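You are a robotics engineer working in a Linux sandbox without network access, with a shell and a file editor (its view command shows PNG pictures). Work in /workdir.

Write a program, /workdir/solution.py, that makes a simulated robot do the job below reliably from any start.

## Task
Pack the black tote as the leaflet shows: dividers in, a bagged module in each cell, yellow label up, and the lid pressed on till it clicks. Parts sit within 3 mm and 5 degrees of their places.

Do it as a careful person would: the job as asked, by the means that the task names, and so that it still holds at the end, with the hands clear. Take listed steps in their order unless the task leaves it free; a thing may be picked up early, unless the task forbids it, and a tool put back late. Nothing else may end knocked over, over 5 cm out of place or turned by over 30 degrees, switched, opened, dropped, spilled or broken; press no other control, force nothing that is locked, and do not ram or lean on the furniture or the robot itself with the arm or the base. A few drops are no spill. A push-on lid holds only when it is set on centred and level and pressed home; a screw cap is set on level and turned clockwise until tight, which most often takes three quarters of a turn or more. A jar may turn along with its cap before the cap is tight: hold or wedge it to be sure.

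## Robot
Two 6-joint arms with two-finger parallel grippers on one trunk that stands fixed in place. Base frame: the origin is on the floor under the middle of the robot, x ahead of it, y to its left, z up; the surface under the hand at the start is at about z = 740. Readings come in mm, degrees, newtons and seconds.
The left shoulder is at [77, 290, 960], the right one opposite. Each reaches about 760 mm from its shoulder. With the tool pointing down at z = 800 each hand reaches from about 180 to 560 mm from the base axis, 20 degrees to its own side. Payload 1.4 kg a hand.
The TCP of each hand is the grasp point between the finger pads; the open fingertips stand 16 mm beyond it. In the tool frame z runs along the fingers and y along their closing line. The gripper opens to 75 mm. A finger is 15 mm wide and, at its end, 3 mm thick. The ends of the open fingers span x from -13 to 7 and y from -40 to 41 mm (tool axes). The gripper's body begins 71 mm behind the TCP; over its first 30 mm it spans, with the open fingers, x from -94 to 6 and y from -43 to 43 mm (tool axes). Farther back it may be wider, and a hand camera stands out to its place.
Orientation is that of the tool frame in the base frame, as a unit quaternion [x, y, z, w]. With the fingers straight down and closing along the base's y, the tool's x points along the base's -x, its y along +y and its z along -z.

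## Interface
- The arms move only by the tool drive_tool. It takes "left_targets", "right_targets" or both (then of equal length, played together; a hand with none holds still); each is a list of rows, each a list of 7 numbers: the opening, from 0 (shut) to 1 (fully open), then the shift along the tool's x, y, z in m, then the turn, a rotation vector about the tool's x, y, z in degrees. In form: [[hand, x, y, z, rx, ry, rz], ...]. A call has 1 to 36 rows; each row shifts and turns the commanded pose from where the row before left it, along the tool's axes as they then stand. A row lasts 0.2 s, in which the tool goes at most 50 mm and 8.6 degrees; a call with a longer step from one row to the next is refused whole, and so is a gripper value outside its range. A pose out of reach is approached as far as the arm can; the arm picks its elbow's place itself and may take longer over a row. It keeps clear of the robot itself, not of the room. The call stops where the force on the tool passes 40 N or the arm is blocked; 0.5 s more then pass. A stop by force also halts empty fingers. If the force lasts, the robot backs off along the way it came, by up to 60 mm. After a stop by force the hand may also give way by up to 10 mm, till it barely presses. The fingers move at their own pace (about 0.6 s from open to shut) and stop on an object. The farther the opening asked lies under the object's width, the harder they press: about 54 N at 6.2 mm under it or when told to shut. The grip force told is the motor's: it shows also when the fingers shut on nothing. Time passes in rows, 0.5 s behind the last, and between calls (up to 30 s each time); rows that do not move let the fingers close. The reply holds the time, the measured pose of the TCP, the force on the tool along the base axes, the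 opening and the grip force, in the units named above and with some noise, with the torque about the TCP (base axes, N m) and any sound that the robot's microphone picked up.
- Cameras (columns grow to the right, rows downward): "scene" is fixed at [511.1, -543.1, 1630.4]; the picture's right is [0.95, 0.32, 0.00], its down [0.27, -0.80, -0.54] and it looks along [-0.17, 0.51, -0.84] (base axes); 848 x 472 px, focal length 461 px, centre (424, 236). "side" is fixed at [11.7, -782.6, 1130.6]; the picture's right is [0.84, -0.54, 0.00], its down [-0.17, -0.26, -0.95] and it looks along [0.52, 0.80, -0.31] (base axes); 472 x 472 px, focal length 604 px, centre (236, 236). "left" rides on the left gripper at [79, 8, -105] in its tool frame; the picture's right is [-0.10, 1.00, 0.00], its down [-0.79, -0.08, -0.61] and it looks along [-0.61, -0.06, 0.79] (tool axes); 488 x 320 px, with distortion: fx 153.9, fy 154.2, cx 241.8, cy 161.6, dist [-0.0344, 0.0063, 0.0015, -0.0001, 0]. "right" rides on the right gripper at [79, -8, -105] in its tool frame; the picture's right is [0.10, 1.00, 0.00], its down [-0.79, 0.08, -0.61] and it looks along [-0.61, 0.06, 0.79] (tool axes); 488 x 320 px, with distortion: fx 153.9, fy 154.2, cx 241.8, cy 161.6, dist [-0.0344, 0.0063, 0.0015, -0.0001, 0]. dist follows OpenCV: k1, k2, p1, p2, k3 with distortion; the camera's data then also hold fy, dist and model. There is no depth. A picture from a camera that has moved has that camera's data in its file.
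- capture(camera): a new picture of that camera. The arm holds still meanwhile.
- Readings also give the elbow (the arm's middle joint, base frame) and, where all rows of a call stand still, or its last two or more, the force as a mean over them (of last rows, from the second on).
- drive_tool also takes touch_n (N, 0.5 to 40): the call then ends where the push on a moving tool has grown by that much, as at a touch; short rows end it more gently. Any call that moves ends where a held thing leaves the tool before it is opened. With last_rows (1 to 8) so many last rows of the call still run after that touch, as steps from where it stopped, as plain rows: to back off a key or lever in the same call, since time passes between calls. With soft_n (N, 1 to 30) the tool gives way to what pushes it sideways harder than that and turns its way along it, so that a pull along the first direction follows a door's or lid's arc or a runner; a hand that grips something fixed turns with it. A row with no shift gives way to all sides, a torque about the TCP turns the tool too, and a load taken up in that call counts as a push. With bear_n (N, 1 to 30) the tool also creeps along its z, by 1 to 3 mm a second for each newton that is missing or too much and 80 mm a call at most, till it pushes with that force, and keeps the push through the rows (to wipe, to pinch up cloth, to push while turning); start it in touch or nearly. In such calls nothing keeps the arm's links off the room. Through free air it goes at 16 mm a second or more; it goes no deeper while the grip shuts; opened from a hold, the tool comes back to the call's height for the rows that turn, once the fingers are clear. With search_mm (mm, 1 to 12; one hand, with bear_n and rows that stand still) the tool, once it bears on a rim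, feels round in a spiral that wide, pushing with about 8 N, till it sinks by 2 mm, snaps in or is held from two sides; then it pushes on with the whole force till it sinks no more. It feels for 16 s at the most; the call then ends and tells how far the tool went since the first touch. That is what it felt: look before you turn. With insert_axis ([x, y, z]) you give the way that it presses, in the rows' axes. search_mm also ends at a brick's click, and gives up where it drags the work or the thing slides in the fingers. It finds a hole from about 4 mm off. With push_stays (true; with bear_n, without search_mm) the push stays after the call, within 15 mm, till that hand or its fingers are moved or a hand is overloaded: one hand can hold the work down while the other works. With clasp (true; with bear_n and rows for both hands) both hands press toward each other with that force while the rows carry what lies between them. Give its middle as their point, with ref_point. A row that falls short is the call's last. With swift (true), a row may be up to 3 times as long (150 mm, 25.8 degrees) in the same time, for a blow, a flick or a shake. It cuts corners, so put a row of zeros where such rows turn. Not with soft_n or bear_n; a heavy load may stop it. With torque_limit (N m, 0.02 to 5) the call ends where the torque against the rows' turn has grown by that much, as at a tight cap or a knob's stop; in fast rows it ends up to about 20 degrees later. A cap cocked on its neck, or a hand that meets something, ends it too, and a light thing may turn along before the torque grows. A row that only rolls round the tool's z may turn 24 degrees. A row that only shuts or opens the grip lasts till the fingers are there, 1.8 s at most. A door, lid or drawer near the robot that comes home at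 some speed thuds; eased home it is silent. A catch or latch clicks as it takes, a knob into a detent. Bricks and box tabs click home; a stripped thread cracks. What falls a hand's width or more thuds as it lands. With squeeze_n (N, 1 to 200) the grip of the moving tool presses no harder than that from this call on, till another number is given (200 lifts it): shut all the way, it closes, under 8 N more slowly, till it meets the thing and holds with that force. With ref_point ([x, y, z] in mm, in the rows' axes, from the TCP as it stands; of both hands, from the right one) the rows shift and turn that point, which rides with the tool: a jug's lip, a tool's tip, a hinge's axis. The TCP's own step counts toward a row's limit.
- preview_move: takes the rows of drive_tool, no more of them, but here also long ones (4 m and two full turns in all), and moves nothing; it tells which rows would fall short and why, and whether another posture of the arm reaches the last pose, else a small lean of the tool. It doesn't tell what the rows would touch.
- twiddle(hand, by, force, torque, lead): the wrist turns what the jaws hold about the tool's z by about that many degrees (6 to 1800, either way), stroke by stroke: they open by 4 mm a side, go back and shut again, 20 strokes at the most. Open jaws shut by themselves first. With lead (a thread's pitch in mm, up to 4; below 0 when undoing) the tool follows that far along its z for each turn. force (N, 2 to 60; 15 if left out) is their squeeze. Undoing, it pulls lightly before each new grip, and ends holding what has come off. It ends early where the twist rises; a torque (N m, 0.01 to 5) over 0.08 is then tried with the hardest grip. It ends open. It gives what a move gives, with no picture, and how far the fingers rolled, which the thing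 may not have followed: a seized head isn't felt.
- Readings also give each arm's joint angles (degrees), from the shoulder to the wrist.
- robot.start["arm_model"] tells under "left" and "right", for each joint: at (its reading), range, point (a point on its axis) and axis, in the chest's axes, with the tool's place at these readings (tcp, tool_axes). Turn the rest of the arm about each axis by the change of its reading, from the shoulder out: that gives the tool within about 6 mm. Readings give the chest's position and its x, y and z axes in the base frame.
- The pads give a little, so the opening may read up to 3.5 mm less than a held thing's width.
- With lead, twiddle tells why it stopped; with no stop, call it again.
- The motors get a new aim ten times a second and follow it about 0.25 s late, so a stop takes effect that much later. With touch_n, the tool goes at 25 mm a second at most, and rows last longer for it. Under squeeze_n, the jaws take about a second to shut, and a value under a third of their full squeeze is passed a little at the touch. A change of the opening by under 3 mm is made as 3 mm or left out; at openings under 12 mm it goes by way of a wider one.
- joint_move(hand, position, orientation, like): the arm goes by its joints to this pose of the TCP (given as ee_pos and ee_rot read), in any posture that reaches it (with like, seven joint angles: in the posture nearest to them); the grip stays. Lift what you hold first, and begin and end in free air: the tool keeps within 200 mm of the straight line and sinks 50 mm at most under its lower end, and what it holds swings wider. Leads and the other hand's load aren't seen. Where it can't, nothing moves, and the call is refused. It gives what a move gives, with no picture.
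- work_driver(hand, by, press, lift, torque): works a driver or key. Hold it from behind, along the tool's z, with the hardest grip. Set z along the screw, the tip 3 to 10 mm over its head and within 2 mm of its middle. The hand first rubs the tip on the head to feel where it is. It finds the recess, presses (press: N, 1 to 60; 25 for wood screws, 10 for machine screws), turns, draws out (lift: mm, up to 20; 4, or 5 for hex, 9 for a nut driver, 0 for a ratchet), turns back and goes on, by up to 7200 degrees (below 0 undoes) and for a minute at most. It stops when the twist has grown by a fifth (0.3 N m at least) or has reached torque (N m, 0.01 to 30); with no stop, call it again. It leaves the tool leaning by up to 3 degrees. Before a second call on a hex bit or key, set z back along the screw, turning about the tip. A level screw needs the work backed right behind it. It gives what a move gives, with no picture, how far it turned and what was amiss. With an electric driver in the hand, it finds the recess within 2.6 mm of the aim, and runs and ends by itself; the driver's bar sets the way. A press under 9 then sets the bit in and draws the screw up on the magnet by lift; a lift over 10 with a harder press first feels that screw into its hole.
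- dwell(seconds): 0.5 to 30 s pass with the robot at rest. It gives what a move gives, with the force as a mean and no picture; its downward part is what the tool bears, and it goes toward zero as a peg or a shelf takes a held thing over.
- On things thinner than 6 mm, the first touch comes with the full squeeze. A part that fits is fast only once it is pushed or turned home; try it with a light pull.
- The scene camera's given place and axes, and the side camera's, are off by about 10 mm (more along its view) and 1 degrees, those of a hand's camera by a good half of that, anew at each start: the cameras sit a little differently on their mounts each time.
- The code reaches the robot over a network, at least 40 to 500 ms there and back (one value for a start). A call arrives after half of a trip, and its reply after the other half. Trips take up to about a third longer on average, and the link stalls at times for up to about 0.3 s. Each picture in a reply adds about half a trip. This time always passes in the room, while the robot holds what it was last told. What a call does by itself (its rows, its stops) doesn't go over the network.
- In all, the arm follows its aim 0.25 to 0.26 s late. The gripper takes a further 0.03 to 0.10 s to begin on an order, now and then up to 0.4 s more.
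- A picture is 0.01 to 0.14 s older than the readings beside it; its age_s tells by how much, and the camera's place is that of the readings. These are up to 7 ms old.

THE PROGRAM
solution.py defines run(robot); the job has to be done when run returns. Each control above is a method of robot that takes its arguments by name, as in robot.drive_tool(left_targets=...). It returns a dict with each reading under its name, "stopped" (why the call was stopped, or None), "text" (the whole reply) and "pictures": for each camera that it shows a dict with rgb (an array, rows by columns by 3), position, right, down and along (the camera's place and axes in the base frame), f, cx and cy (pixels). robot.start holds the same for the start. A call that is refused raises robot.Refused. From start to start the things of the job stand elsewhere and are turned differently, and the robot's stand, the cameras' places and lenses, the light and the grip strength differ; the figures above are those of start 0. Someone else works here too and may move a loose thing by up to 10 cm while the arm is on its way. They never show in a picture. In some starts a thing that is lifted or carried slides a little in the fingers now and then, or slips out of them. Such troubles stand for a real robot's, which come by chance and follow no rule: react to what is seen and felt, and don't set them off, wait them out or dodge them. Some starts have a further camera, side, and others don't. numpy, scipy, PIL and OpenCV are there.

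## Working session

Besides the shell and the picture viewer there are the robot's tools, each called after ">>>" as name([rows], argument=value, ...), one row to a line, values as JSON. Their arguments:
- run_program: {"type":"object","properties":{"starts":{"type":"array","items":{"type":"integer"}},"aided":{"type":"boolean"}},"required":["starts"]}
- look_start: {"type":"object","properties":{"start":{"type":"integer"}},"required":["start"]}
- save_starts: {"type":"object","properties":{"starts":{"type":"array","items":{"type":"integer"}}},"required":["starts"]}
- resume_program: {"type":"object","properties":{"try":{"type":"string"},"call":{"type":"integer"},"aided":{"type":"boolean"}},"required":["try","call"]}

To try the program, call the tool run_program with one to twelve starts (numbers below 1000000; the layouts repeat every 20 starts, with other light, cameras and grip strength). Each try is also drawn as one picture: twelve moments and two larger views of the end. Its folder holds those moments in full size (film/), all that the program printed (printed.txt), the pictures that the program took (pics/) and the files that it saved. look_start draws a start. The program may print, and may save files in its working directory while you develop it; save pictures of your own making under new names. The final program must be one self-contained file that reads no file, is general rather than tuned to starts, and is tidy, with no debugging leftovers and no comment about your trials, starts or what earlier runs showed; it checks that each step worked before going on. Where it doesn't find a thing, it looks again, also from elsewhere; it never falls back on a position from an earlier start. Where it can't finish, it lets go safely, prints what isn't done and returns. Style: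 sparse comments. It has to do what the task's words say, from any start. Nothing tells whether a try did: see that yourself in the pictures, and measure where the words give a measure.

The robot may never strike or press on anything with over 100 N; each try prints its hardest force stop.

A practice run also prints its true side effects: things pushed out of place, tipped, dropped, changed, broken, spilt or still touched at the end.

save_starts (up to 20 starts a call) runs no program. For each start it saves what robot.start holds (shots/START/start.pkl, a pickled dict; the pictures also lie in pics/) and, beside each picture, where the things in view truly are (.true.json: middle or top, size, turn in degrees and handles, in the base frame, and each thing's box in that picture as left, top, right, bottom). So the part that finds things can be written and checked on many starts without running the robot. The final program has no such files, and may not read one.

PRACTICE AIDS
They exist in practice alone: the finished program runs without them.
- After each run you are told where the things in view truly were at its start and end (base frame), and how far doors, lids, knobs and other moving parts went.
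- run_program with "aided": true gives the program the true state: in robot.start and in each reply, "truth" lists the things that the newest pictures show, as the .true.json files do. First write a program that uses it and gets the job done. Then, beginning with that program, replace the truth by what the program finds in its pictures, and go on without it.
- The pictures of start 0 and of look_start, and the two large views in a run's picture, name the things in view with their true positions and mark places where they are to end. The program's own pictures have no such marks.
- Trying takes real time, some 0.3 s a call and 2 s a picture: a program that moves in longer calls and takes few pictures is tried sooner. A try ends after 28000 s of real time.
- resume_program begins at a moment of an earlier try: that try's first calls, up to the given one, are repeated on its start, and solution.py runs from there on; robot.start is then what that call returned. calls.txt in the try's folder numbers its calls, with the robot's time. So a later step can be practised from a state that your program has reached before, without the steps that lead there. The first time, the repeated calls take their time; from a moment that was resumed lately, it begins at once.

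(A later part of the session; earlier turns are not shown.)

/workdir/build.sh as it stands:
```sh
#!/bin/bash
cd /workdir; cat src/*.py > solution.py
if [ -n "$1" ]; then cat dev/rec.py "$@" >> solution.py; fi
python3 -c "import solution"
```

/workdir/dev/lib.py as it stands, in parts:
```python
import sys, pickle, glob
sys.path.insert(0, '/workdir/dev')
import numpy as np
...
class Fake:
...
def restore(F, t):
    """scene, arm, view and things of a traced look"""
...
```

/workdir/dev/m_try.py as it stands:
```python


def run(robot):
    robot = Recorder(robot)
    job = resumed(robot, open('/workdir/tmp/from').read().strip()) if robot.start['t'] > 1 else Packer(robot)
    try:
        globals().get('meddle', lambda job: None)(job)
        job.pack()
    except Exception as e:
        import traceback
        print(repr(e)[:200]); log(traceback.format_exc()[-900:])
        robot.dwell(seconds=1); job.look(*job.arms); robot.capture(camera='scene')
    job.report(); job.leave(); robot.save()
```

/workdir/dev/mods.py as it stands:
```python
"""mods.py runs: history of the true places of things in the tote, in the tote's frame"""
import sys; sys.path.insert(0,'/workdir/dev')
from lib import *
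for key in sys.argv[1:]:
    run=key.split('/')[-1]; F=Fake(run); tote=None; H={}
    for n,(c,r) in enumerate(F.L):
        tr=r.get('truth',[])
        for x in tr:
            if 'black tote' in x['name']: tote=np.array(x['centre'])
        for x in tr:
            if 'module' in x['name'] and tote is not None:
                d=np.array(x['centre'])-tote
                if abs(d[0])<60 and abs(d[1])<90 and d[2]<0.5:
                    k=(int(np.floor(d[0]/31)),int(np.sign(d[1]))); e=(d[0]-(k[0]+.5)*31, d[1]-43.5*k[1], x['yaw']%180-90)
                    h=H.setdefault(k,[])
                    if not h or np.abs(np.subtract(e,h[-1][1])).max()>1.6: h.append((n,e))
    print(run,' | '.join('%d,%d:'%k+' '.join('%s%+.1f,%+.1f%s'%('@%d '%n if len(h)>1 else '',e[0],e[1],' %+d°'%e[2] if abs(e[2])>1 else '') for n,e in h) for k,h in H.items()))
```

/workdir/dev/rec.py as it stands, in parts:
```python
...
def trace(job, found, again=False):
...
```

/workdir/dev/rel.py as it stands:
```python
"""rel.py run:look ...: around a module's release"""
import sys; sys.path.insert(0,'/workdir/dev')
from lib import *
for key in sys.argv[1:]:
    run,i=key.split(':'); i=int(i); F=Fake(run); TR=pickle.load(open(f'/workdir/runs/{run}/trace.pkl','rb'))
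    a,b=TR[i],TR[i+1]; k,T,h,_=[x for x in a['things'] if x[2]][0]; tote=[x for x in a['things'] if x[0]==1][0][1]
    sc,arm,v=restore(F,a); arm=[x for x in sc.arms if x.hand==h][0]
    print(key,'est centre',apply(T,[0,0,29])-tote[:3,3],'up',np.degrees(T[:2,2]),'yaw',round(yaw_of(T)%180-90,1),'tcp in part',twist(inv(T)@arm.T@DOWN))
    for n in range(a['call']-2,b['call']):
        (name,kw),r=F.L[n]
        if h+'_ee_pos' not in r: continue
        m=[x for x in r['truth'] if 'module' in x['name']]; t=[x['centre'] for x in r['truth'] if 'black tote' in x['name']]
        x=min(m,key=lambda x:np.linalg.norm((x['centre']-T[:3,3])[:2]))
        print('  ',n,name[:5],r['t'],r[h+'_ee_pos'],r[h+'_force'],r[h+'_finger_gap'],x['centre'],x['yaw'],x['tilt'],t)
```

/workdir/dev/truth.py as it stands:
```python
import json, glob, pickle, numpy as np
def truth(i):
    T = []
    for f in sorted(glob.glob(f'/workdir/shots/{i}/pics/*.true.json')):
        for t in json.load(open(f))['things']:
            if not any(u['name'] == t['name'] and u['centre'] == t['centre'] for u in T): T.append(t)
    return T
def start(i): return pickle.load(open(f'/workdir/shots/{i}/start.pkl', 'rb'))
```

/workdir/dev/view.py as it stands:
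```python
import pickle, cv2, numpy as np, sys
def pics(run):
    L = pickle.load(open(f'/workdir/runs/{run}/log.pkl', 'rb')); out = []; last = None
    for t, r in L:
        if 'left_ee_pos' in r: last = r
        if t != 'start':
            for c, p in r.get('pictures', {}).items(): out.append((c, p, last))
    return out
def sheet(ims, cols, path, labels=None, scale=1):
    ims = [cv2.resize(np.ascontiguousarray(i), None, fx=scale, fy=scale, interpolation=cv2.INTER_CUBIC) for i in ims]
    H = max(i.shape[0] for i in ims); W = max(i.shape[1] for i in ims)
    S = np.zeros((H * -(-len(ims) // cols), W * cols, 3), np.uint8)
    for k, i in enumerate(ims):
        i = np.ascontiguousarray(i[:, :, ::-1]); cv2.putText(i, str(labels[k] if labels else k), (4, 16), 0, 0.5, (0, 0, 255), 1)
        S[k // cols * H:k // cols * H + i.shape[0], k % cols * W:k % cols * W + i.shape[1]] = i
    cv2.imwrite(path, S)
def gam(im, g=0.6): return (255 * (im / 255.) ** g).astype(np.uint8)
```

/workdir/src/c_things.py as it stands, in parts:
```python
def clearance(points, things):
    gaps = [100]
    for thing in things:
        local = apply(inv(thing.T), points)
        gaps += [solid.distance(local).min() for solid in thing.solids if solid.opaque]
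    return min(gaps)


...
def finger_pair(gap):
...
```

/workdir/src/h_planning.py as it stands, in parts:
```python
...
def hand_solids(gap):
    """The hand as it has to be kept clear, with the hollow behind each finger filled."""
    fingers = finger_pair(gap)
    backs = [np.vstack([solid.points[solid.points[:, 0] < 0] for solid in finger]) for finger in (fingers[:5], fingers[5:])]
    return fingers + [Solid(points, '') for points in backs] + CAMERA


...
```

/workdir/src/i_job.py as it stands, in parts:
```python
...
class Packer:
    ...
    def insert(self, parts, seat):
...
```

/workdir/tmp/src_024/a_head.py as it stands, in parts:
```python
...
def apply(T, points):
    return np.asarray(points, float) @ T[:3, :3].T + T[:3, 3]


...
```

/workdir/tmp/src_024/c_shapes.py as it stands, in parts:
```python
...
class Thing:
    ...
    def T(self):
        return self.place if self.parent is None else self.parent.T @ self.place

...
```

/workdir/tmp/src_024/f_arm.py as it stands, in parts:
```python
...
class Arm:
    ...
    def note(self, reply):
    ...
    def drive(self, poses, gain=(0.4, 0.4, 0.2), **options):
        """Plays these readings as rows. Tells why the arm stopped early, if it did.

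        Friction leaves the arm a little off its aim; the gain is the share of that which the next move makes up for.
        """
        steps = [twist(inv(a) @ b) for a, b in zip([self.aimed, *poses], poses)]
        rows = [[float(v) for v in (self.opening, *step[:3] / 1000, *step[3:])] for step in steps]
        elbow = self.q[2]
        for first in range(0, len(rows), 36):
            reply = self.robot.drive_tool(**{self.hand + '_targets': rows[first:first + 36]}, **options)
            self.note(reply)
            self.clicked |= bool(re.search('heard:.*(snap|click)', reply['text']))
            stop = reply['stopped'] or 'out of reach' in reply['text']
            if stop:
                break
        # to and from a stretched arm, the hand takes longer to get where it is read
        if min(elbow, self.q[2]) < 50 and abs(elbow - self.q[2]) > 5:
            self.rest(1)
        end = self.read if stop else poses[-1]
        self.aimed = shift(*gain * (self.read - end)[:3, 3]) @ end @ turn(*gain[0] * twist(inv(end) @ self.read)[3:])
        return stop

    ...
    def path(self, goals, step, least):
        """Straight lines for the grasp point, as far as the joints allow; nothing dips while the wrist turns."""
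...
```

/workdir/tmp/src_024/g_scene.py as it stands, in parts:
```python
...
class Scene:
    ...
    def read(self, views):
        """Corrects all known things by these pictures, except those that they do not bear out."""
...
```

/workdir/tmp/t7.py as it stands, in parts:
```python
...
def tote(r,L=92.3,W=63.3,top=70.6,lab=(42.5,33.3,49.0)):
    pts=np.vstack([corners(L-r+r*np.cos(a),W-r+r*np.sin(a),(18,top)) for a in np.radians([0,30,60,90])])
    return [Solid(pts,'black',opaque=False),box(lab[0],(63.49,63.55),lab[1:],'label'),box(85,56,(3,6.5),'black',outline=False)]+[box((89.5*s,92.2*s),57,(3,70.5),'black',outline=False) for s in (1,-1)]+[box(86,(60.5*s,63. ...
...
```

```bash
cd /workdir && cat > dev/web.py <<'E'
import sys; sys.path.insert(0,'/workdir/dev')
from lib import *
def pts(solids): return np.vstack([np.linspace(a,b,int(np.linalg.norm(b-a)/2)+2) for s in solids for a,b in s.ends])
for key in sys.argv[1:]:
    run=key.split('/')[-1]; F=Fake(run); TR=pickle.load(open(f'/workdir/runs/{run}/trace.pkl','rb'))
    for i,(a,b) in enumerate(zip(TR,TR[1:])):
        held=[x for x in a['things'] if x[2] and x[0]!=2]
        if not held or any(x[2] for x in b['things']): continue
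        k,_,hand,_=held[0]
        opens=[n for n in range(a['call'],b['call']) if F.L[n][0][0]=='drive_tool' and F.L[n][0][1].get(hand+'_targets',[[0]])[0][0]>0.1]
        if not opens: continue
        sc,_,v=restore(F,a); arm=[x for x in sc.arms if x.hand==hand][0]
        calls=[n for n in range(a['call']-3,opens[0]) if hand+'_ee_pos' in F.L[n][1]]
        low=min(calls,key=lambda n:F.L[n][1][hand+'_ee_pos'][2])
        arm.note(F.L[low][1]); T=arm.T; f=arm.force; gap=F.L[opens[0]][1][hand+'_finger_gap']
        st=[t for t in sc.known if not isinstance(t.parent,Arm)]
        r0=clearance(apply(T,pts(finger_pair(arm.gap))),st); r1=clearance(apply(T,pts(hand_solids(arm.gap))),st); r2=clearance(apply(T,pts(hand_solids(gap))),st); r3=clearance(apply(T,pts(finger_pair(gap))),st)
        d=np.subtract(F.L[opens[0]][1][hand+'_ee_pos'],F.L[opens[0]-1][1].get(hand+'_ee_pos',arm.read[:3,3]))
        if r2<0.5: print(run[:3],run[9:],i,'card' if k<8 else 'mod','pitch',round(np.degrees(np.arctan2(-T[2,0],-T[2,2]))),'h %.1f'%(arm.held.T[2,3]-747),'shut: plain %.1f web %.1f'%(r0,r1),'open: plain %.1f web %.1f'%(r3,r2),'fz',f[2],'moved',d)
E
python3 dev/web.py runs/024_* runs/020_* runs/018_* runs/019* runs/021_*
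```

```text
024 37 181 mod pitch -40 h 15.7 shut: plain 1.9 web -1.2 open: plain 1.7 web -1.3 fz -0.6 moved [0.3 0.  0.3]
024 48 23 card pitch -20 h 2.7 shut: plain 3.1 web -1.2 open: plain 3.1 web -1.2 fz 0.1 moved [ 0.1  0.4 -0.1]
024 48 129 mod pitch -40 h 21.1 shut: plain 3.5 web 0.2 open: plain 3.5 web 0.2 fz 0.2 moved [-2.   0.1 -0.5]
024 6 23 card pitch -20 h 4.3 shut: plain 3.1 web -1.1 open: plain 3.1 web -1.2 fz 0.1 moved [ 0.5  0.  -0.3]
024 6 111 mod pitch -40 h 18.8 shut: plain 1.9 web -1.2 open: plain 1.0 web -1.2 fz -0.6 moved [-1.1 -0.3  2.2]
024 9 23 card pitch -20 h 0.5 shut: plain 2.1 web -1.3 open: plain 2.1 web -1.3 fz 0.1 moved [-0.2 -0.3  0.1]
024 9 149 mod pitch -40 h 18.4 shut: plain -0.2 web -0.2 open: plain -0.2 web -0.2 fz 8.7 moved [-1.1  0.2 -0.2]
020 168 21 card pitch -21 h 5.6 shut: plain 3.4 web -1.1 open: plain 3.4 web -1.1 fz 0.4 moved [-0.1  0.1 -0.2]
020 168 117 mod pitch -40 h 20.1 shut: plain 1.5 web -1.3 open: plain 0.9 web -1.2 fz -0.1 moved [-2.1  1.1 -1.5]
020 28 21 card pitch -20 h 4.4 shut: plain 4.5 web -0.9 open: plain 4.5 web -0.9 fz 1.0 moved [ 1.1  0.  -2.8]
020 28 43 card pitch 0 h 0.7 shut: plain 6.8 web -0.1 open: plain 6.8 web -0.1 fz 1.4 moved [-0.3 -0.9  0.4]
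018 26 21 card pitch -20 h 4.4 shut: plain 3.9 web -1.2 open: plain 3.9 web -1.2 fz -0.1 moved [ 0.4 -0.3 -1.2]
018 28 21 card pitch -20 h 3.3 shut: plain 3.9 web -1.0 open: plain 3.9 web -1.0 fz -0.1 moved [-0.2 -0.3 -0.9]
018 28 113 mod pitch -40 h 25.8 shut: plain 2.6 web -0.9 open: plain 2.6 web -0.9 fz -0.2 moved [-1.   0.1 -0.8]
018 29 23 card pitch -20 h 2.2 shut: plain 3.7 web -1.3 open: plain 3.6 web -1.3 fz 0.5 moved [-0.2  1.1 -1.1]
018 29 83 mod pitch -40 h 24.9 shut: plain -0.6 web -0.6 open: plain -0.6 web -0.6 fz 5.0 moved [-0.6 -0.3  0.2]
021 0 33 card pitch -10 h 0.2 shut: plain 3.8 web -1.0 open: plain 3.7 web -1.0 fz -0.1 moved [-0.8 -0.5 -0.4]
```

```bash
cd /workdir
./build.sh dev/m_try.py
```

```text
(no output)
```

>>> run_program(starts=[74,66,69,77,68,65], aided=true)

```text
start 74: the program ran to its end; ended at 1481 s after 791 calls; force stops 0; side effects: none; picture: runs/030_start74/film.png
truly, at the start (base frame, mm): short divider middle [432.0, 97.0, 772.0], turned -80.0 degrees; long divider middle [470.0, 104.0, 772.0], turned -80.0 degrees; long divider middle [506.0, 110.0, 772.0], turned -80.0 degrees; long divider middle [541.0, 116.0, 772.0], turned -80.0 degrees; bagged module middle [332.0, -310.0, 774.0], turned -88.0 degrees; bagged module middle [386.0, -308.0, 774.0], turned -88.0 degrees; bagged module middle [440.0, -306.0, 774.0], turned -88.0 degrees; bagged module middle [494.0, -303.0, 774.0], turned -88.0 degrees; bagged module middle [336.0, -414.0, 774.0], turned -88.0 degrees; bagged module middle [390.0, -412.0, 774.0], turned -88.0 degrees; bagged module middle [444.0, -409.0, 774.0], turned -88.0 degrees; bagged module middle [498.0, -407.0, 774.0], turned -88.0 degrees; blue lid middle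 [357.0, -89.0, 758.0], turned -90.0 degrees; bag holder middle [415.0, -359.0, 747.0], turned -88.0 degrees; scrap tray middle [445.0, 550.0, 754.0], turned -93.0 degrees; black tote middle [530.0, -120.0, 777.0], turned -90.0 degrees
truly, at the end (base frame, mm): short divider middle [531.0, -120.0, 773.0], turned -180.0 degrees; long divider middle [561.0, -120.0, 773.0], turned -90.0 degrees; long divider middle [530.0, -120.0, 773.0], turned -90.0 degrees; long divider middle [500.0, -120.0, 773.0], turned -90.0 degrees; bagged module middle [484.0, -76.0, 776.0], turned -90.0 degrees; bagged module middle [514.0, -76.0, 776.0], turned -90.0 degrees; bagged module middle [573.0, -76.0, 776.0], turned 90.0 degrees; bagged module middle [546.0, -76.0, 776.0], turned -89.0 degrees; bagged module middle [485.0, -165.0, 776.0], turned -89.0 degrees; bagged module middle [515.0, -164.0, 776.0], turned -90.0 degrees; bagged module middle [576.0, -165.0, 776.0], turned -90.0 degrees; bagged module middle [546.0, -163.0, 776.0], turned -89.0 degrees; blue lid middle [531.0, -120.0, 821.0], turned -90.0 degrees; bag holder middle [415.0, -359.0, 747.0], turned -88.0 degrees; scrap tray middle [445.0, 550.0, 754.0], turned -93.0 degrees
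The tote is packed and its lid has clicked.

start 66: the program ran to its end; ended at 1397 s after 943 calls; force stops 0; side effects: none; picture: runs/030_start66/film.png
truly, at the start (base frame, mm): short divider middle [435.0, 367.0, 772.0], turned -100.0 degrees; long divider middle [473.0, 360.0, 772.0], turned -100.0 degrees; long divider middle [509.0, 354.0, 772.0], turned -100.0 degrees; long divider middle [544.0, 347.0, 772.0], turned -100.0 degrees; bagged module middle [461.0, -236.0, 774.0], turned -102.0 degrees; bagged module middle [514.0, -246.0, 774.0], turned -102.0 degrees; bagged module middle [567.0, -257.0, 774.0], turned -102.0 degrees; bagged module middle [620.0, -268.0, 774.0], turned -102.0 degrees; bagged module middle [441.0, -338.0, 774.0], turned -102.0 degrees; bagged module middle [493.0, -348.0, 774.0], turned -102.0 degrees; bagged module middle [546.0, -359.0, 774.0], turned -102.0 degrees; bagged module middle [599.0, -370.0, 774.0], turned -102.0 degrees; blue lid middle [340.0, 30.0, 758.0], turned -88.0 degrees; black tote middle [530.0, 30.0, 777.0], turned -90.0 degrees; divider holder middle [490.0, 357.0, 751.0], turned -100.0 degrees; bag holder middle [530.0, -303.0, 747.0], turned -102.0 degrees
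truly, at the end (base frame, mm): short divider middle [530.0, 31.0, 773.0], turned 0.0 degrees; long divider middle [531.0, 30.0, 773.0], turned -90.0 degrees; long divider middle [562.0, 31.0, 773.0], turned -90.0 degrees; long divider middle [500.0, 31.0, 773.0], turned -90.0 degrees; bagged module middle [575.0, 73.0, 776.0], turned -92.0 degrees; bagged module middle [546.0, 74.0, 776.0], turned -90.0 degrees; bagged module middle [515.0, 75.0, 776.0], turned -90.0 degrees; bagged module middle [576.0, -14.0, 776.0], turned -90.0 degrees; bagged module middle [485.0, 75.0, 776.0], turned 89.0 degrees; bagged module middle [546.0, -14.0, 776.0], turned -90.0 degrees; bagged module middle [515.0, -13.0, 776.0], turned -90.0 degrees; bagged module middle [487.0, -14.0, 776.0], turned 90.0 degrees; blue lid middle [530.0, 31.0, 821.0], turned -90.0 degrees; divider holder middle [490.0, 357.0, 751.0], turned -100.0 degrees; bag holder middle [530.0, -303.0, 747.0], turned -102.0 degrees; scrap tray middle [445.0, 700.0, 754.0], turned -93.0 degrees
truly, parts that move: bottom middle spares cabinet drawer slides from 0 (shut) to 125 (open) mm: 0 at the start, 0 to 0 on the way, 0 at the end; bottom right spares cabinet drawer slides from 0 (shut) to 125 (open) mm: 0 at the start, 0 to 0 on the way, 0 at the end
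the module slipped out; trying again
the module does not go in; trying again
The tote is packed and its lid has clicked.

start 69: the program ran to its end; ended at 1297 s after 761 calls; force stops 0; side effects: none; picture: runs/030_start69/film.png
truly, at the start (base frame, mm): short divider middle [357.0, 298.0, 772.0], turned -109.0 degrees; long divider middle [394.0, 285.0, 772.0], turned -109.0 degrees; long divider middle [428.0, 273.0, 772.0], turned -109.0 degrees; long divider middle [462.0, 262.0, 772.0], turned -109.0 degrees; bagged module middle [444.0, -199.0, 774.0], turned -119.0 degrees; bagged module middle [491.0, -226.0, 774.0], turned -119.0 degrees; bagged module middle [538.0, -252.0, 774.0], turned -119.0 degrees; bagged module middle [586.0, -278.0, 774.0], turned -119.0 degrees; bagged module middle [393.0, -290.0, 774.0], turned -119.0 degrees; bagged module middle [440.0, -316.0, 774.0], turned -119.0 degrees; bagged module middle [487.0, -343.0, 774.0], turned -119.0 degrees; bagged module middle [535.0, -369.0, 774.0], turned -119.0 degrees; blue lid middle [356.0, 31.0, 758.0], turned -89.0 degrees; divider holder middle [410.0, 280.0, 751.0], turned -109.0 degrees; bag holder middle [489.0, -284.0, 747.0], turned -119.0 degrees; black tote middle [530.0, 30.0, 777.0], turned -90.0 degrees
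truly, at the end (base frame, mm): short divider middle [530.0, 30.0, 773.0], turned 180.0 degrees; long divider middle [499.0, 30.0, 773.0], turned -90.0 degrees; long divider middle [530.0, 29.0, 773.0], turned -90.0 degrees; long divider middle [561.0, 29.0, 773.0], turned -91.0 degrees; bagged module middle [574.0, 71.0, 776.0], turned -91.0 degrees; bagged module middle [514.0, 73.0, 776.0], turned -90.0 degrees; bagged module middle [484.0, 75.0, 776.0], turned -91.0 degrees; bagged module middle [545.0, -12.0, 776.0], turned -90.0 degrees; bagged module middle [545.0, 74.0, 776.0], turned -89.0 degrees; bagged module middle [576.0, -15.0, 776.0], turned -90.0 degrees; bagged module middle [514.0, -14.0, 776.0], turned -90.0 degrees; bagged module middle [486.0, -14.0, 776.0], turned -90.0 degrees; blue lid middle [530.0, 30.0, 821.0], turned -90.0 degrees; divider holder middle [410.0, 280.0, 751.0], turned -109.0 degrees; bag holder middle [489.0, -284.0, 747.0], turned -119.0 degrees
The tote is packed and its lid has clicked.

start 77: the program ran to its end; ended at 1488 s after 1005 calls; force stops 0; side effects: none; picture: runs/030_start77/film.png
truly, at the start (base frame, mm): short divider middle [488.0, 210.0, 772.0], turned -82.0 degrees; long divider middle [527.0, 216.0, 772.0], turned -82.0 degrees; long divider middle [562.0, 221.0, 772.0], turned -82.0 degrees; long divider middle [598.0, 227.0, 772.0], turned -82.0 degrees; bagged module middle [482.0, -366.0, 774.0], turned -79.0 degrees; bagged module middle [535.0, -356.0, 774.0], turned -79.0 degrees; bagged module middle [588.0, -346.0, 774.0], turned -79.0 degrees; bagged module middle [641.0, -336.0, 774.0], turned -79.0 degrees; bagged module middle [501.0, -468.0, 774.0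], turned -79.0 degrees; bagged module middle [554.0, -458.0, 774.0], turned -79.0 degrees; bagged module middle [608.0, -448.0, 774.0], turned -79.0 degrees; bagged module middle [661.0, -438.0, 774.0], turned -79.0 degrees; blue lid middle [396.0, -69.0, 758.0], turned -83.0 degrees; scrap tray middle [495.0, 600.0, 754.0], turned -93.0 degrees; divider holder middle [543.0, 219.0, 751.0], turned -82.0 degrees; bag holder middle [571.0, -402.0, 747.0], turned -79.0 degrees
truly, at the end (base frame, mm): short divider middle [581.0, -70.0, 773.0], turned 0.0 degrees; long divider middle [581.0, -69.0, 773.0], turned -90.0 degrees; long divider middle [612.0, -70.0, 773.0], turned -90.0 degrees; long divider middle [550.0, -69.0, 773.0], turned -90.0 degrees; bagged module middle [628.0, -26.0, 776.0], turned 89.0 degrees; bagged module middle [533.0, -26.0, 776.0], turned -90.0 degrees; bagged module middle [565.0, -27.0, 776.0], turned 90.0 degrees; bagged module middle [569.0, -116.0, 776.0], turned 90.0 degrees; bagged module middle [594.0, -27.0, 776.0], turned 90.0 degrees; bagged module middle [596.0, -114.0, 776.0], turned 90.0 degrees; bagged module middle [625.0, -113.0, 776.0], turned 91.0 degrees; bagged module middle [536.0, -115.0, 776.0], turned 91.0 degrees; blue lid middle [581.0, -71.0, 821.0], turned -90.0 degrees; scrap tray middle [495.0, 600.0, 754.0], turned -93.0 degrees; bag holder middle [571.0, -402.0, 747.0], turned -79.0 degrees; divider holder middle [543.0, 219.0, 751.0], turned -82.0 degrees
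the module does not go in; trying again
the module does not go in; trying again
the module does not go in; trying again
the module does not go in; trying again
the module does not go in; trying again
the module does not go in; trying again
the module does not go in; trying again
the module does not go in; trying again
The tote is packed and its lid has clicked.

start 68: the program ran to its end; ended at 1117 s after 797 calls; force stops 0; side effects: none; picture: runs/030_start68/film.png
truly, at the start (base frame, mm): short divider middle [405.0, 349.0, 772.0], turned -130.0 degrees; long divider middle [435.0, 324.0, 772.0], turned -130.0 degrees; long divider middle [463.0, 301.0, 772.0], turned -130.0 degrees; long divider middle [491.0, 278.0, 772.0], turned -130.0 degrees; bagged module middle [418.0, -207.0, 774.0], turned -80.0 degrees; bagged module middle [471.0, -198.0, 774.0], turned -80.0 degrees; bagged module middle [525.0, -189.0, 774.0], turned -80.0 degrees; bagged module middle [578.0, -180.0, 774.0], turned -80.0 degrees; bagged module middle [436.0, -310.0, 774.0], turned -80.0 degrees; bagged module middle [489.0, -301.0, 774.0], turned -80.0 degrees; bagged module middle [542.0, -291.0, 774.0], turned -80.0 degrees; bagged module middle [596.0, -282.0, 774.0], turned -80.0 degrees; blue lid middle [344.0, 38.0, 758.0], turned -89.0 degrees; divider holder middle [448.0, 313.0, 751.0], turned -130.0 degrees; black tote middle [530.0, 30.0, 777.0], turned -90.0 degrees; bag holder middle [507.0, -245.0, 747.0], turned -80.0 degrees
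truly, at the end (base frame, mm): short divider middle [529.0, 31.0, 773.0], turned -180.0 degrees; long divider middle [499.0, 30.0, 773.0], turned -90.0 degrees; long divider middle [530.0, 30.0, 773.0], turned -90.0 degrees; bagged module middle [573.0, 74.0, 776.0], turned -91.0 degrees; bagged module middle [483.0, 75.0, 776.0], turned -90.0 degrees; bagged module middle [545.0, 75.0, 776.0], turned -91.0 degrees; bagged module middle [513.0, -12.0, 776.0], turned -90.0 degrees; bagged module middle [545.0, -14.0, 776.0], turned -90.0 degrees; bagged module middle [574.0, -14.0, 776.0], turned -91.0 degrees; bagged module middle [514.0, 74.0, 776.0], turned -90.0 degrees; bagged module middle [484.0, -14.0, 776.0], turned 90.0 degrees; blue lid middle [529.0, 31.0, 821.0], turned -90.0 degrees; divider holder middle [448.0, 313.0, 751.0], turned -130.0 degrees; bag holder middle [507.0, -245.0, 747.0], turned -80.0 degrees; scrap tray middle [445.0, 700.0, 754.0], turned -93.0 degrees
The tote is packed and its lid has clicked.

start 65: the program ran to its end; ended at 1169 s after 728 calls; force stops 0; side effects: none; picture: runs/030_start65/film.png
truly, at the start (base frame, mm): short divider middle [348.0, 100.0, 772.0], turned -75.0 degrees; long divider middle [385.0, 110.0, 772.0], turned -75.0 degrees; long divider middle [420.0, 119.0, 772.0], turned -75.0 degrees; long divider middle [455.0, 128.0, 772.0], turned -75.0 degrees; bagged module middle [347.0, -375.0, 774.0], turned -75.0 degrees; bagged module middle [399.0, -361.0, 774.0], turned -75.0 degrees; bagged module middle [451.0, -347.0, 774.0], turned -75.0 degrees; bagged module middle [503.0, -332.0, 774.0], turned -75.0 degrees; bagged module middle [374.0, -476.0, 774.0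], turned -75.0 degrees; bagged module middle [427.0, -461.0, 774.0], turned -75.0 degrees; bagged module middle [479.0, -447.0, 774.0], turned -75.0 degrees; bagged module middle [531.0, -433.0, 774.0], turned -75.0 degrees; blue lid middle [298.0, -147.0, 758.0], turned 81.0 degrees; divider holder middle [402.0, 114.0, 751.0], turned -75.0 degrees; black tote middle [480.0, -120.0, 777.0], turned -90.0 degrees; bag holder middle [439.0, -404.0, 747.0], turned -75.0 degrees
truly, at the end (base frame, mm): short divider middle [479.0, -121.0, 773.0], turned 180.0 degrees; long divider middle [510.0, -121.0, 773.0], turned -90.0 degrees; long divider middle [479.0, -121.0, 773.0], turned -90.0 degrees; long divider middle [448.0, -120.0, 773.0], turned -90.0 degrees; bagged module middle [434.0, -76.0, 776.0], turned -91.0 degrees; bagged module middle [464.0, -77.0, 776.0], turned -90.0 degrees; bagged module middle [495.0, -77.0, 776.0], turned -90.0 degrees; bagged module middle [525.0, -76.0, 776.0], turned -90.0 degrees; bagged module middle [435.0, -165.0, 776.0], turned -90.0 degrees; bagged module middle [463.0, -164.0, 776.0], turned -90.0 degrees; bagged module middle [494.0, -165.0, 776.0], turned -90.0 degrees; bagged module middle [525.0, -165.0, 776.0], turned -90.0 degrees; blue lid middle [479.0, -121.0, 821.0], turned 90.0 degrees; bag holder middle [439.0, -404.0, 747.0], turned -75.0 degrees; scrap tray middle [395.0, 550.0, 754.0], turned -93.0 degrees; divider holder middle [402.0, 114.0, 751.0], turned -75.0 degrees
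The tote is packed and its lid has clicked.
```

```bash
cd /workdir; python3 dev/mods.py runs/030_* 2>&1 | cut -c1-330; python3 dev/drops.py runs/030_* 2>&1 | cut -c1-220; grep -h "plan\|SETBACK\|PLACED\|release" runs/030_start77/log.txt | sed -n '12,200p' | cut -c1-170
```

```text
030_start65 1,1:-1.5,+0.5 | 0,1:-0.5,-0.5 | -1,1:-0.5,+0.5 | -2,1:+1.5,+1.5 | 1,-1:-0.5,-0.5 | 0,-1:-0.5,-1.5 | -1,-1:-0.5,+0.5 | -2,-1:+2.5,-1.5
030_start66 1,1:-1.5,-1.5 | 0,1:+0.5,-0.5 | -1,1:-0.5,+0.5 | -2,1:+0.5,+0.5 | 1,-1:-0.5,-1.5 | 0,-1:-0.5,-1.5 | -1,-1:+0.5,-0.5 | -2,-1:+3.5,-0.5
030_start68 1,1:-2.5,-0.5 | 0,1:+0.5,+0.5 | -1,1:+0.5,+0.5 | -2,1:-0.5,+0.5 | 1,-1:-1.5,-1.5 | 0,-1:+0.5,-0.5 | -1,-1:-0.5,+0.5 | -2,-1:+0.5,-0.5
030_start69 1,1:@270 -3.5,-0.5 @752 -2.5,-2.5 | 0,1:-0.5,+1.5 | -1,1:-0.5,+0.5 | -2,1:-0.5,+1.5 | 1,-1:-0.5,-0.5 | 0,-1:-0.5,+1.5 | -1,-1:-0.5,-0.5 | -2,-1:+2.5,-1.5
030_start74 1,1:-3.5,+0.5 | 0,1:-0.5,+0.5 | -1,1:-0.5,+0.5 | -2,1:-0.5,+1.5 | 1,-1:-1.5,-0.5 | 0,-1:-0.5,+0.5 | -1,-1:-0.5,+0.5 | -2,-1:+0.5,-0.5
030_start77 1,1:+1.5,+0.5 | 0,1:-1.5,-0.5 | -1,1:+0.5,+0.5 | -2,1:-0.5,+1.5 | 1,-1:-2.5,+0.5 | 0,-1:-0.5,-0.5 | -1,-1:+3.5,-1.5 | -2,-1:+1.5,-1.5
start65 151 r [-46.5 -43.5] esterr [ 0.  -0.2] at release [ 1.5 -0.5] h 22.0 tilt 1.0 drop [ 1. -1.] end [ 2.5 -1.5] end esterr [0.5 0.3] (52, 57)
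start66 171 r [-46.5 -43.5] esterr [-2.5  1.6] at release [ 2.5 -1.5] h 18.0 tilt 5.0 drop [1. 1.] end [ 3.5 -0.5] end esterr [0.5 0.3] (79, 94)
start69 59 l [46.5 43.5] esterr [0.5 0.4] at release [-1.5 -0.5] h 20.0 tilt 3.0 drop [-2.  0.] end [-3.5 -0.5] end esterr [ 0.8 -0.4] (101, 112)
start69 157 r [-46.5 -43.5] esterr [0.2 0.6] at release [ 0.5 -1.5] h 20.0 tilt 1.0 drop [2. 0.] end [ 2.5 -1.5] end esterr [-0.1  0.2] (79, 79)
start74 70 r [46.5 43.5] esterr [0.3 0.6] at release [-1.5 -0.5] h 18.0 tilt 0.0 drop [-2.  1.] end [-3.5  0.5] end esterr [0.4 0.1] (70, 104)
start77 185 r [-15.5 -43.5] esterr [-2.7  0.7] at release [ 2.5 -0.5] h 6.0 tilt 6.0 drop [ 2. -1.] end [ 4.5 -1.5] end esterr [-0.4  0.4] (71, 81)
inner 24 (outward +) esterr, at release, drop, end, end esterr
 mean [ 0.04 -0.02 -0.04  0.17 -0.21  0.12 -0.25  0.29 -0.04  0.06 12.12] 
 std  [0.78 0.55 0.76 0.55 0.64 0.53 1.05 0.76 0.56 0.45 3.79]
outer 24 (outward +) esterr, at release, drop, end, end esterr
 mean [ 0.13  0.05 -1.08  0.46 -0.12  0.21 -1.21  0.67  0.08 -0.08 21.83] 
 std  [0.67 0.55 1.04 0.54 1.36 0.64 1.37 0.8  0.73 0.53 3.12]
p39 plan long divider 19.30 (left,[-28.0 0.0 49.4],[0.0 -50.0 0.0])
p47 release 748.00 [-0.4 0.4 2.3 -0.0 -0.2 -0.1] [-8.1 2.4 1.0] 5.86
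p49 PLACED long divider (88,90) [-0.0 0.0 0.5 -0.1 0.2 -0.1]
p49 plan module 38.97 (right,[25.0 -0.0 60.2],[87.3 -0.0 157.4])
p61 release 768.00 [0.4 -0.1 23.5 6.1 -0.0 -0.1] [0.4 -0.1 0.0] 3.76
p63 PLACED module (54,58) [0.0 3.0 0.0 -0.0 0.0 -1.1]
p63 plan module 10.58 (right,[25.0 -0.0 60.2],[87.3 -0.0 157.4])
p81 release 768.00 [0.8 -0.2 20.6 -0.1 -0.0 0.0] [-0.2 -0.8 -1.0] 2.54
p83 PLACED module (46,51) [0.8 -1.6 0.0 0.0 0.0 0.2]
p83 plan module 4.97 (right,[0.0 0.0 61.5],[0.0 30.0 0.0])
p95 release 760.00 [0.3 -0.4 12.0 -0.1 -0.2 0.2] [-1.0 -0.1 -0.4] 3.46
p97 PLACED module (95,108) [0.3 1.1 -0.0 0.0 -0.0 -0.1]
p97 plan module 1.73 (right,[-13.0 0.0 62.3],[-15.7 0.0 179.3])
p107 release 772.00 [0.2 -0.2 24.4 0.1 0.0 0.2] [0.6 0.2 0.4] 3.64
p109 PLACED module (79,81) [0.9 0.9 -0.0 0.0 0.0 0.2]
p109 plan module 37.70 (right,[0.0 0.0 60.2],[87.3 -0.0 157.4])
p127 release 762.00 [0.8 -0.5 13.3 5.9 -0.0 0.1] [-4.6 -0.3 -0.5] 2.94
p129 PLACED module (72,76) [-0.5 -0.9 0.1 0.0 -0.0 0.4]
p129 plan module 10.13 (right,[-13.0 0.0 60.2],[87.3 -0.0 157.4])
p141 release 759.00 [-0.3 -0.4 12.3 -0.2 0.2 0.1] [2.5 -0.1 -0.9] 4.70
p143 PLACED module (42,48) [0.4 -0.5 0.0 -0.0 -0.0 -0.3]
p143 plan module 11.65 (right,[0.0 0.0 62.3],[66.0 -0.0 167.5])
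p149 SETBACK the module does not go in
p149 plan module 0.00 (right,[-0.1 -0.0 67.9],[65.9 -0.0 167.5])
p153 SETBACK the module does not go in
p153 plan module 0.00 (right,[-0.2 -0.0 67.8],[65.7 -0.1 167.5])
p157 SETBACK the module does not go in
p157 plan module 0.00 (right,[-0.3 -0.0 67.8],[65.3 -0.1 167.6])
p161 SETBACK the module does not go in
p161 plan module 0.00 (right,[-0.3 -0.0 67.9],[65.3 -0.1 167.6])
p165 SETBACK the module does not go in
p165 plan module 0.00 (right,[-0.3 -0.0 67.8],[65.2 -0.1 167.6])
p169 SETBACK the module does not go in
p169 plan module 0.00 (right,[-0.4 0.0 67.9],[65.1 -0.1 167.6])
p173 SETBACK the module does not go in
p173 plan module 0.00 (right,[-0.5 0.0 67.9],[64.9 -0.1 167.6])
p177 SETBACK the module does not go in
p177 plan module 0.00 (right,[-0.5 0.0 68.0],[64.9 -0.1 167.6])
p185 release 752.00 [-0.5 -0.3 5.5 -0.1 -0.0 0.0] [0.3 -0.8 0.0] 4.43
p187 PLACED module (71,81) [0.8 3.9 0.1 -0.2 -0.0 0.3]
p187 plan module 12.32 (right,[0.0 0.0 60.2],[87.3 -0.0 157.4])
p201 release 770.00 [0.2 -0.1 24.8 -0.1 0.0 0.0] [0.8 -0.3 0.1] 5.74
p203 PLACED module (7,8) [0.6 1.9 0.0 0.0 0.0 0.1]
p203 plan lid 2.72 (right,[0.0 0.0 32.4],[0.0 -50.0 0.0])
```

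```bash
cd /workdir && python3 dev/rel.py 030_start74:70 030_start69:59 030_start69:157 030_start65:151 030_start66:171 030_start77:185; grep -n "slid\|SETBACK\|plan" runs/030_start66/log.txt | tail -8 | cut -c1-200;  grep -n "slid\|SETBACK\|plan\|gripped" runs/030_start77/log.txt | sed -n 24,36p | cut -c1-200
```

```text
030_start74:70 est centre [45.19 43.65 54.17] up [ 0.09 -0.24] yaw -0.0 tcp in part [-12.68   0.    63.34  -0.03 -49.75  -0.19]
   327 dwell 641.2 [576.0, -87.0, 824.3] [-1.2, -0.8, -0.5] 20.0 [575.0, -77.0, 794.0] 90.0 0 [[530.0, -121.0, 777.0]]
   330 drive 646.2 [576.2, -87.0, 824.5] [1.7, -0.1, 0.2] 23.9 [574.0, -76.0, 776.0] 90.0 0 [[531.0, -120.0, 777.0]]
   331 drive 647.6 [577.5, -85.5, 843.0] [-6.4, -1.9, -1.4] 23.9 [574.0, -76.0, 776.0] 90.0 0 [[531.0, -120.0, 777.0]]
   332 drive 648.8 [578.9, -86.7, 853.5] [-3.2, -0.2, -0.7] 45.0 [574.0, -76.0, 776.0] 90.0 0 [[531.0, -120.0, 777.0]]
   333 dwell 650.2 [579.0, -86.6, 853.7] [-0.4, -0.7, -0.8] 45.0 [574.0, -76.0, 776.0] 90.0 0 [[531.0, -120.0, 777.0]]
030_start69:59 est centre [44.74 44.13 56.73] up [0.07 0.1 ] yaw 1.0 tcp in part [-12.18   0.01  62.1   67.03  -0.03 166.98]
   267 dwell 471.3 [580.6, 53.3, 835.5] [1.7, -0.7, 1.0] 20.3 [576.0, 72.0, 796.0] -90.0 3 [[531.0, 29.0, 777.0]]
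   270 drive 477.3 [583.4, 52.8, 839.3] [-1.7, 0.9, 0.1] 24.1 [574.0, 72.0, 776.0] -91.0 0 [[531.0, 29.0, 777.0]]
   271 drive 478.6 [589.8, 51.6, 862.9] [-2.4, -0.3, -0.6] 24.1 [574.0, 72.0, 776.0] -91.0 0 [[531.0, 29.0, 777.0]]
   272 drive 480.1 [587.7, 52.3, 865.8] [-0.9, -0.8, -1.0] 45.1 [574.0, 72.0, 776.0] -91.0 0 [[531.0, 29.0, 777.0]]
   273 dwell 481.4 [587.7, 52.3, 865.7] [-0.6, -0.1, -0.5] 45.1 [574.0, 72.0, 776.0] -91.0 0 [[531.0, 29.0, 777.0]]
030_start69:157 est centre [-44.97 -45.32  56.32] up [ 0.03 -0.07] yaw 1.0 tcp in part [  0.7    0.05  61.53   0.7    0.06 180.  ]
   665 dwell 1141.2 [484.5, -15.4, 825.7] [1.6, 0.2, 0.4] 19.9 [485.0, -15.0, 796.0] -90.0 1 [[531.0, 30.0, 777.0]]
   668 drive 1147.7 [486.1, -14.4, 826.7] [0.2, 0.0, -0.4] 24.1 [485.0, -15.0, 776.0] -90.0 0 [[529.0, 30.0, 777.0]]
   669 drive 1148.9 [484.8, -14.4, 846.6] [-0.6, -0.8, -0.8] 24.1 [485.0, -15.0, 776.0] -90.0 0 [[529.0, 30.0, 777.0]]
   670 drive 1150.4 [486.6, -13.0, 855.6] [-1.3, -0.2, 0.0] 45.1 [485.0, -15.0, 776.0] -90.0 0 [[529.0, 30.0, 777.0]]
   671 dwell 1151.7 [486.6, -13.0, 855.6] [0.6, -0.7, -0.7] 45.1 [485.0, -15.0, 776.0] -90.0 0 [[529.0, 30.0, 777.0]]
030_start65:151 est centre [-45.24 -43.97  57.55] up [-0.2  -0.09] yaw -0.4 tcp in part [   0.92   -0.14   62.69  -15.8     0.19 -179.18]
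   646 dwell 1034.6 [433.1, -158.2, 832.7] [0.1, 0.1, -1.0] 20.2 [434.0, -165.0, 798.0] -90.0 1 [[479.0, -121.0, 777.0]]
   649 drive 1041.1 [428.5, -159.2, 832.8] [-0.2, 0.5, 0.5] 24.1 [435.0, -166.0, 776.0] -90.0 0 [[479.0, -121.0, 777.0]]
   650 drive 1042.5 [417.6, -162.0, 855.3] [0.8, -1.1, -1.2] 24.1 [435.0, -166.0, 776.0] -90.0 0 [[479.0, -121.0, 777.0]]
   651 drive 1044.0 [423.1, -161.4, 859.7] [0.5, 0.0, 0.4] 45.2 [435.0, -166.0, 776.0] -90.0 0 [[479.0, -121.0, 777.0]]
   652 dwell 1045.2 [423.1, -161.4, 859.7] [0.8, -1.0, -0.1] 45.2 [435.0, -166.0, 776.0] -90.0 0 [[479.0, -121.0, 777.0]]
030_start66:171 est centre [-45.74 -44.27  53.75] up [ 0.03 -0.02] yaw 1.1 tcp in part [  0.84   0.49  67.97  31.35   0.59 177.13]
   770 dwell 1165.6 [487.3, -10.5, 834.6] [1.9, 1.1, -0.5] 20.3 [487.0, -15.0, 794.0] 90.0 5 [[531.0, 30.0, 777.0]]
   773 drive 1170.7 [490.8, -9.2, 837.7] [-0.5, -0.4, 0.0] 24.5 [488.0, -14.0, 776.0] 90.0 0 [[531.0, 30.0, 777.0]]
   774 drive 1171.8 [497.3, -8.8, 856.7] [-1.8, -1.3, -1.3] 24.5 [488.0, -14.0, 776.0] 90.0 0 [[531.0, 30.0, 777.0]]
   775 drive 1173.1 [496.3, -9.8, 862.7] [-0.4, -0.2, -0.3] 45.4 [488.0, -14.0, 776.0] 90.0 0 [[531.0, 30.0, 777.0]]
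   776 dwell 1174.2 [496.3, -9.8, 862.8] [0.1, 0.2, -0.1] 45.4 [488.0, -14.0, 776.0] 90.0 0 [[531.0, 30.0, 777.0]]
030_start77:185 est centre [-16.19 -43.11  41.52] up [0.1  0.01] yaw -0.6 tcp in part [ -0.58   0.03  68.04  64.87  -0.12 167.52]
   855 dwell 1271.1 [566.3, -108.1, 819.4] [0.3, -0.8, 0.0] 20.5 [568.0, -114.0, 782.0] 90.0 6 [[581.0, -70.0, 777.0]]
   858 drive 1276.4 [568.2, -107.8, 818.9] [1.6, -0.6, 0.1] 24.3 [569.0, -115.0, 776.0] 90.0 0 [[581.0, -70.0, 777.0]]
   859 drive 1277.6 [569.4, -107.8, 838.2] [-1.4, -0.8, -1.3] 24.3 [570.0, -115.0, 776.0] 90.0 0 [[581.0, -70.0, 777.0]]
   860 drive 1278.9 [568.4, -108.0, 858.7] [-0.3, 1.0, -1.5] 45.2 [570.0, -115.0, 776.0] 90.0 0 [[581.0, -70.0, 777.0]]
   861 dwell 1280.0 [568.4, -108.0, 858.7] [-1.1, -0.2, -1.4] 45.2 [570.0, -115.0, 776.0] 90.0 0 [[581.0, -70.0, 777.0]]
340:p111 plan module 9.08 (right,[-13.0 0.0 61.4],[0.0 -50.0 0.0])
356:p117 slid [-1.0 0.0 -5.7 0.0 2.1 0.0] (31,69) (54,66)
380:p125 plan module 3.88 (right,[25.0 -0.0 61.5],[-46.6 0.0 173.9])
425:p141 plan module 1.83 (right,[13.0 -0.0 62.3],[-15.7 0.0 179.3])
457:p153 plan module 8.53 (right,[0.0 0.0 63.3],[31.3 -0.0 177.3])
474:p159 SETBACK the module does not go in
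475:p159 plan module 0.00 (right,[0.8 0.3 67.5],[-31.2 -0.4 -177.3])
518:p173 plan lid 0.98 (left,[0.0 0.0 34.3],[0.0 -28.0 0.0])
401:p131 gripped 20.10 34.80 [0.9 0.2 0.9] [-0.0 0.3 -0.6 -0.0 0.1 0.1]
437:p143 plan module 11.65 (right,[0.0 0.0 62.3],[66.0 -0.0 167.5])
440:p145 gripped 20.90 35.20 [2.8 1.4 0.7] [3.3 -2.6 2.9 6.6 0.2 -6.1]
455:p149 SETBACK the module does not go in
456:p149 plan module 0.00 (right,[-0.1 -0.0 67.9],[65.9 -0.0 167.5])
470:p153 SETBACK the module does not go in
471:p153 plan module 0.00 (right,[-0.2 -0.0 67.8],[65.7 -0.1 167.5])
487:p157 SETBACK the module does not go in
488:p157 plan module 0.00 (right,[-0.3 -0.0 67.8],[65.3 -0.1 167.6])
503:p161 SETBACK the module does not go in
504:p161 plan module 0.00 (right,[-0.3 -0.0 67.9],[65.3 -0.1 167.6])
519:p165 SETBACK the module does not go in
520:p165 plan module 0.00 (right,[-0.3 -0.0 67.8],[65.2 -0.1 167.6])
```

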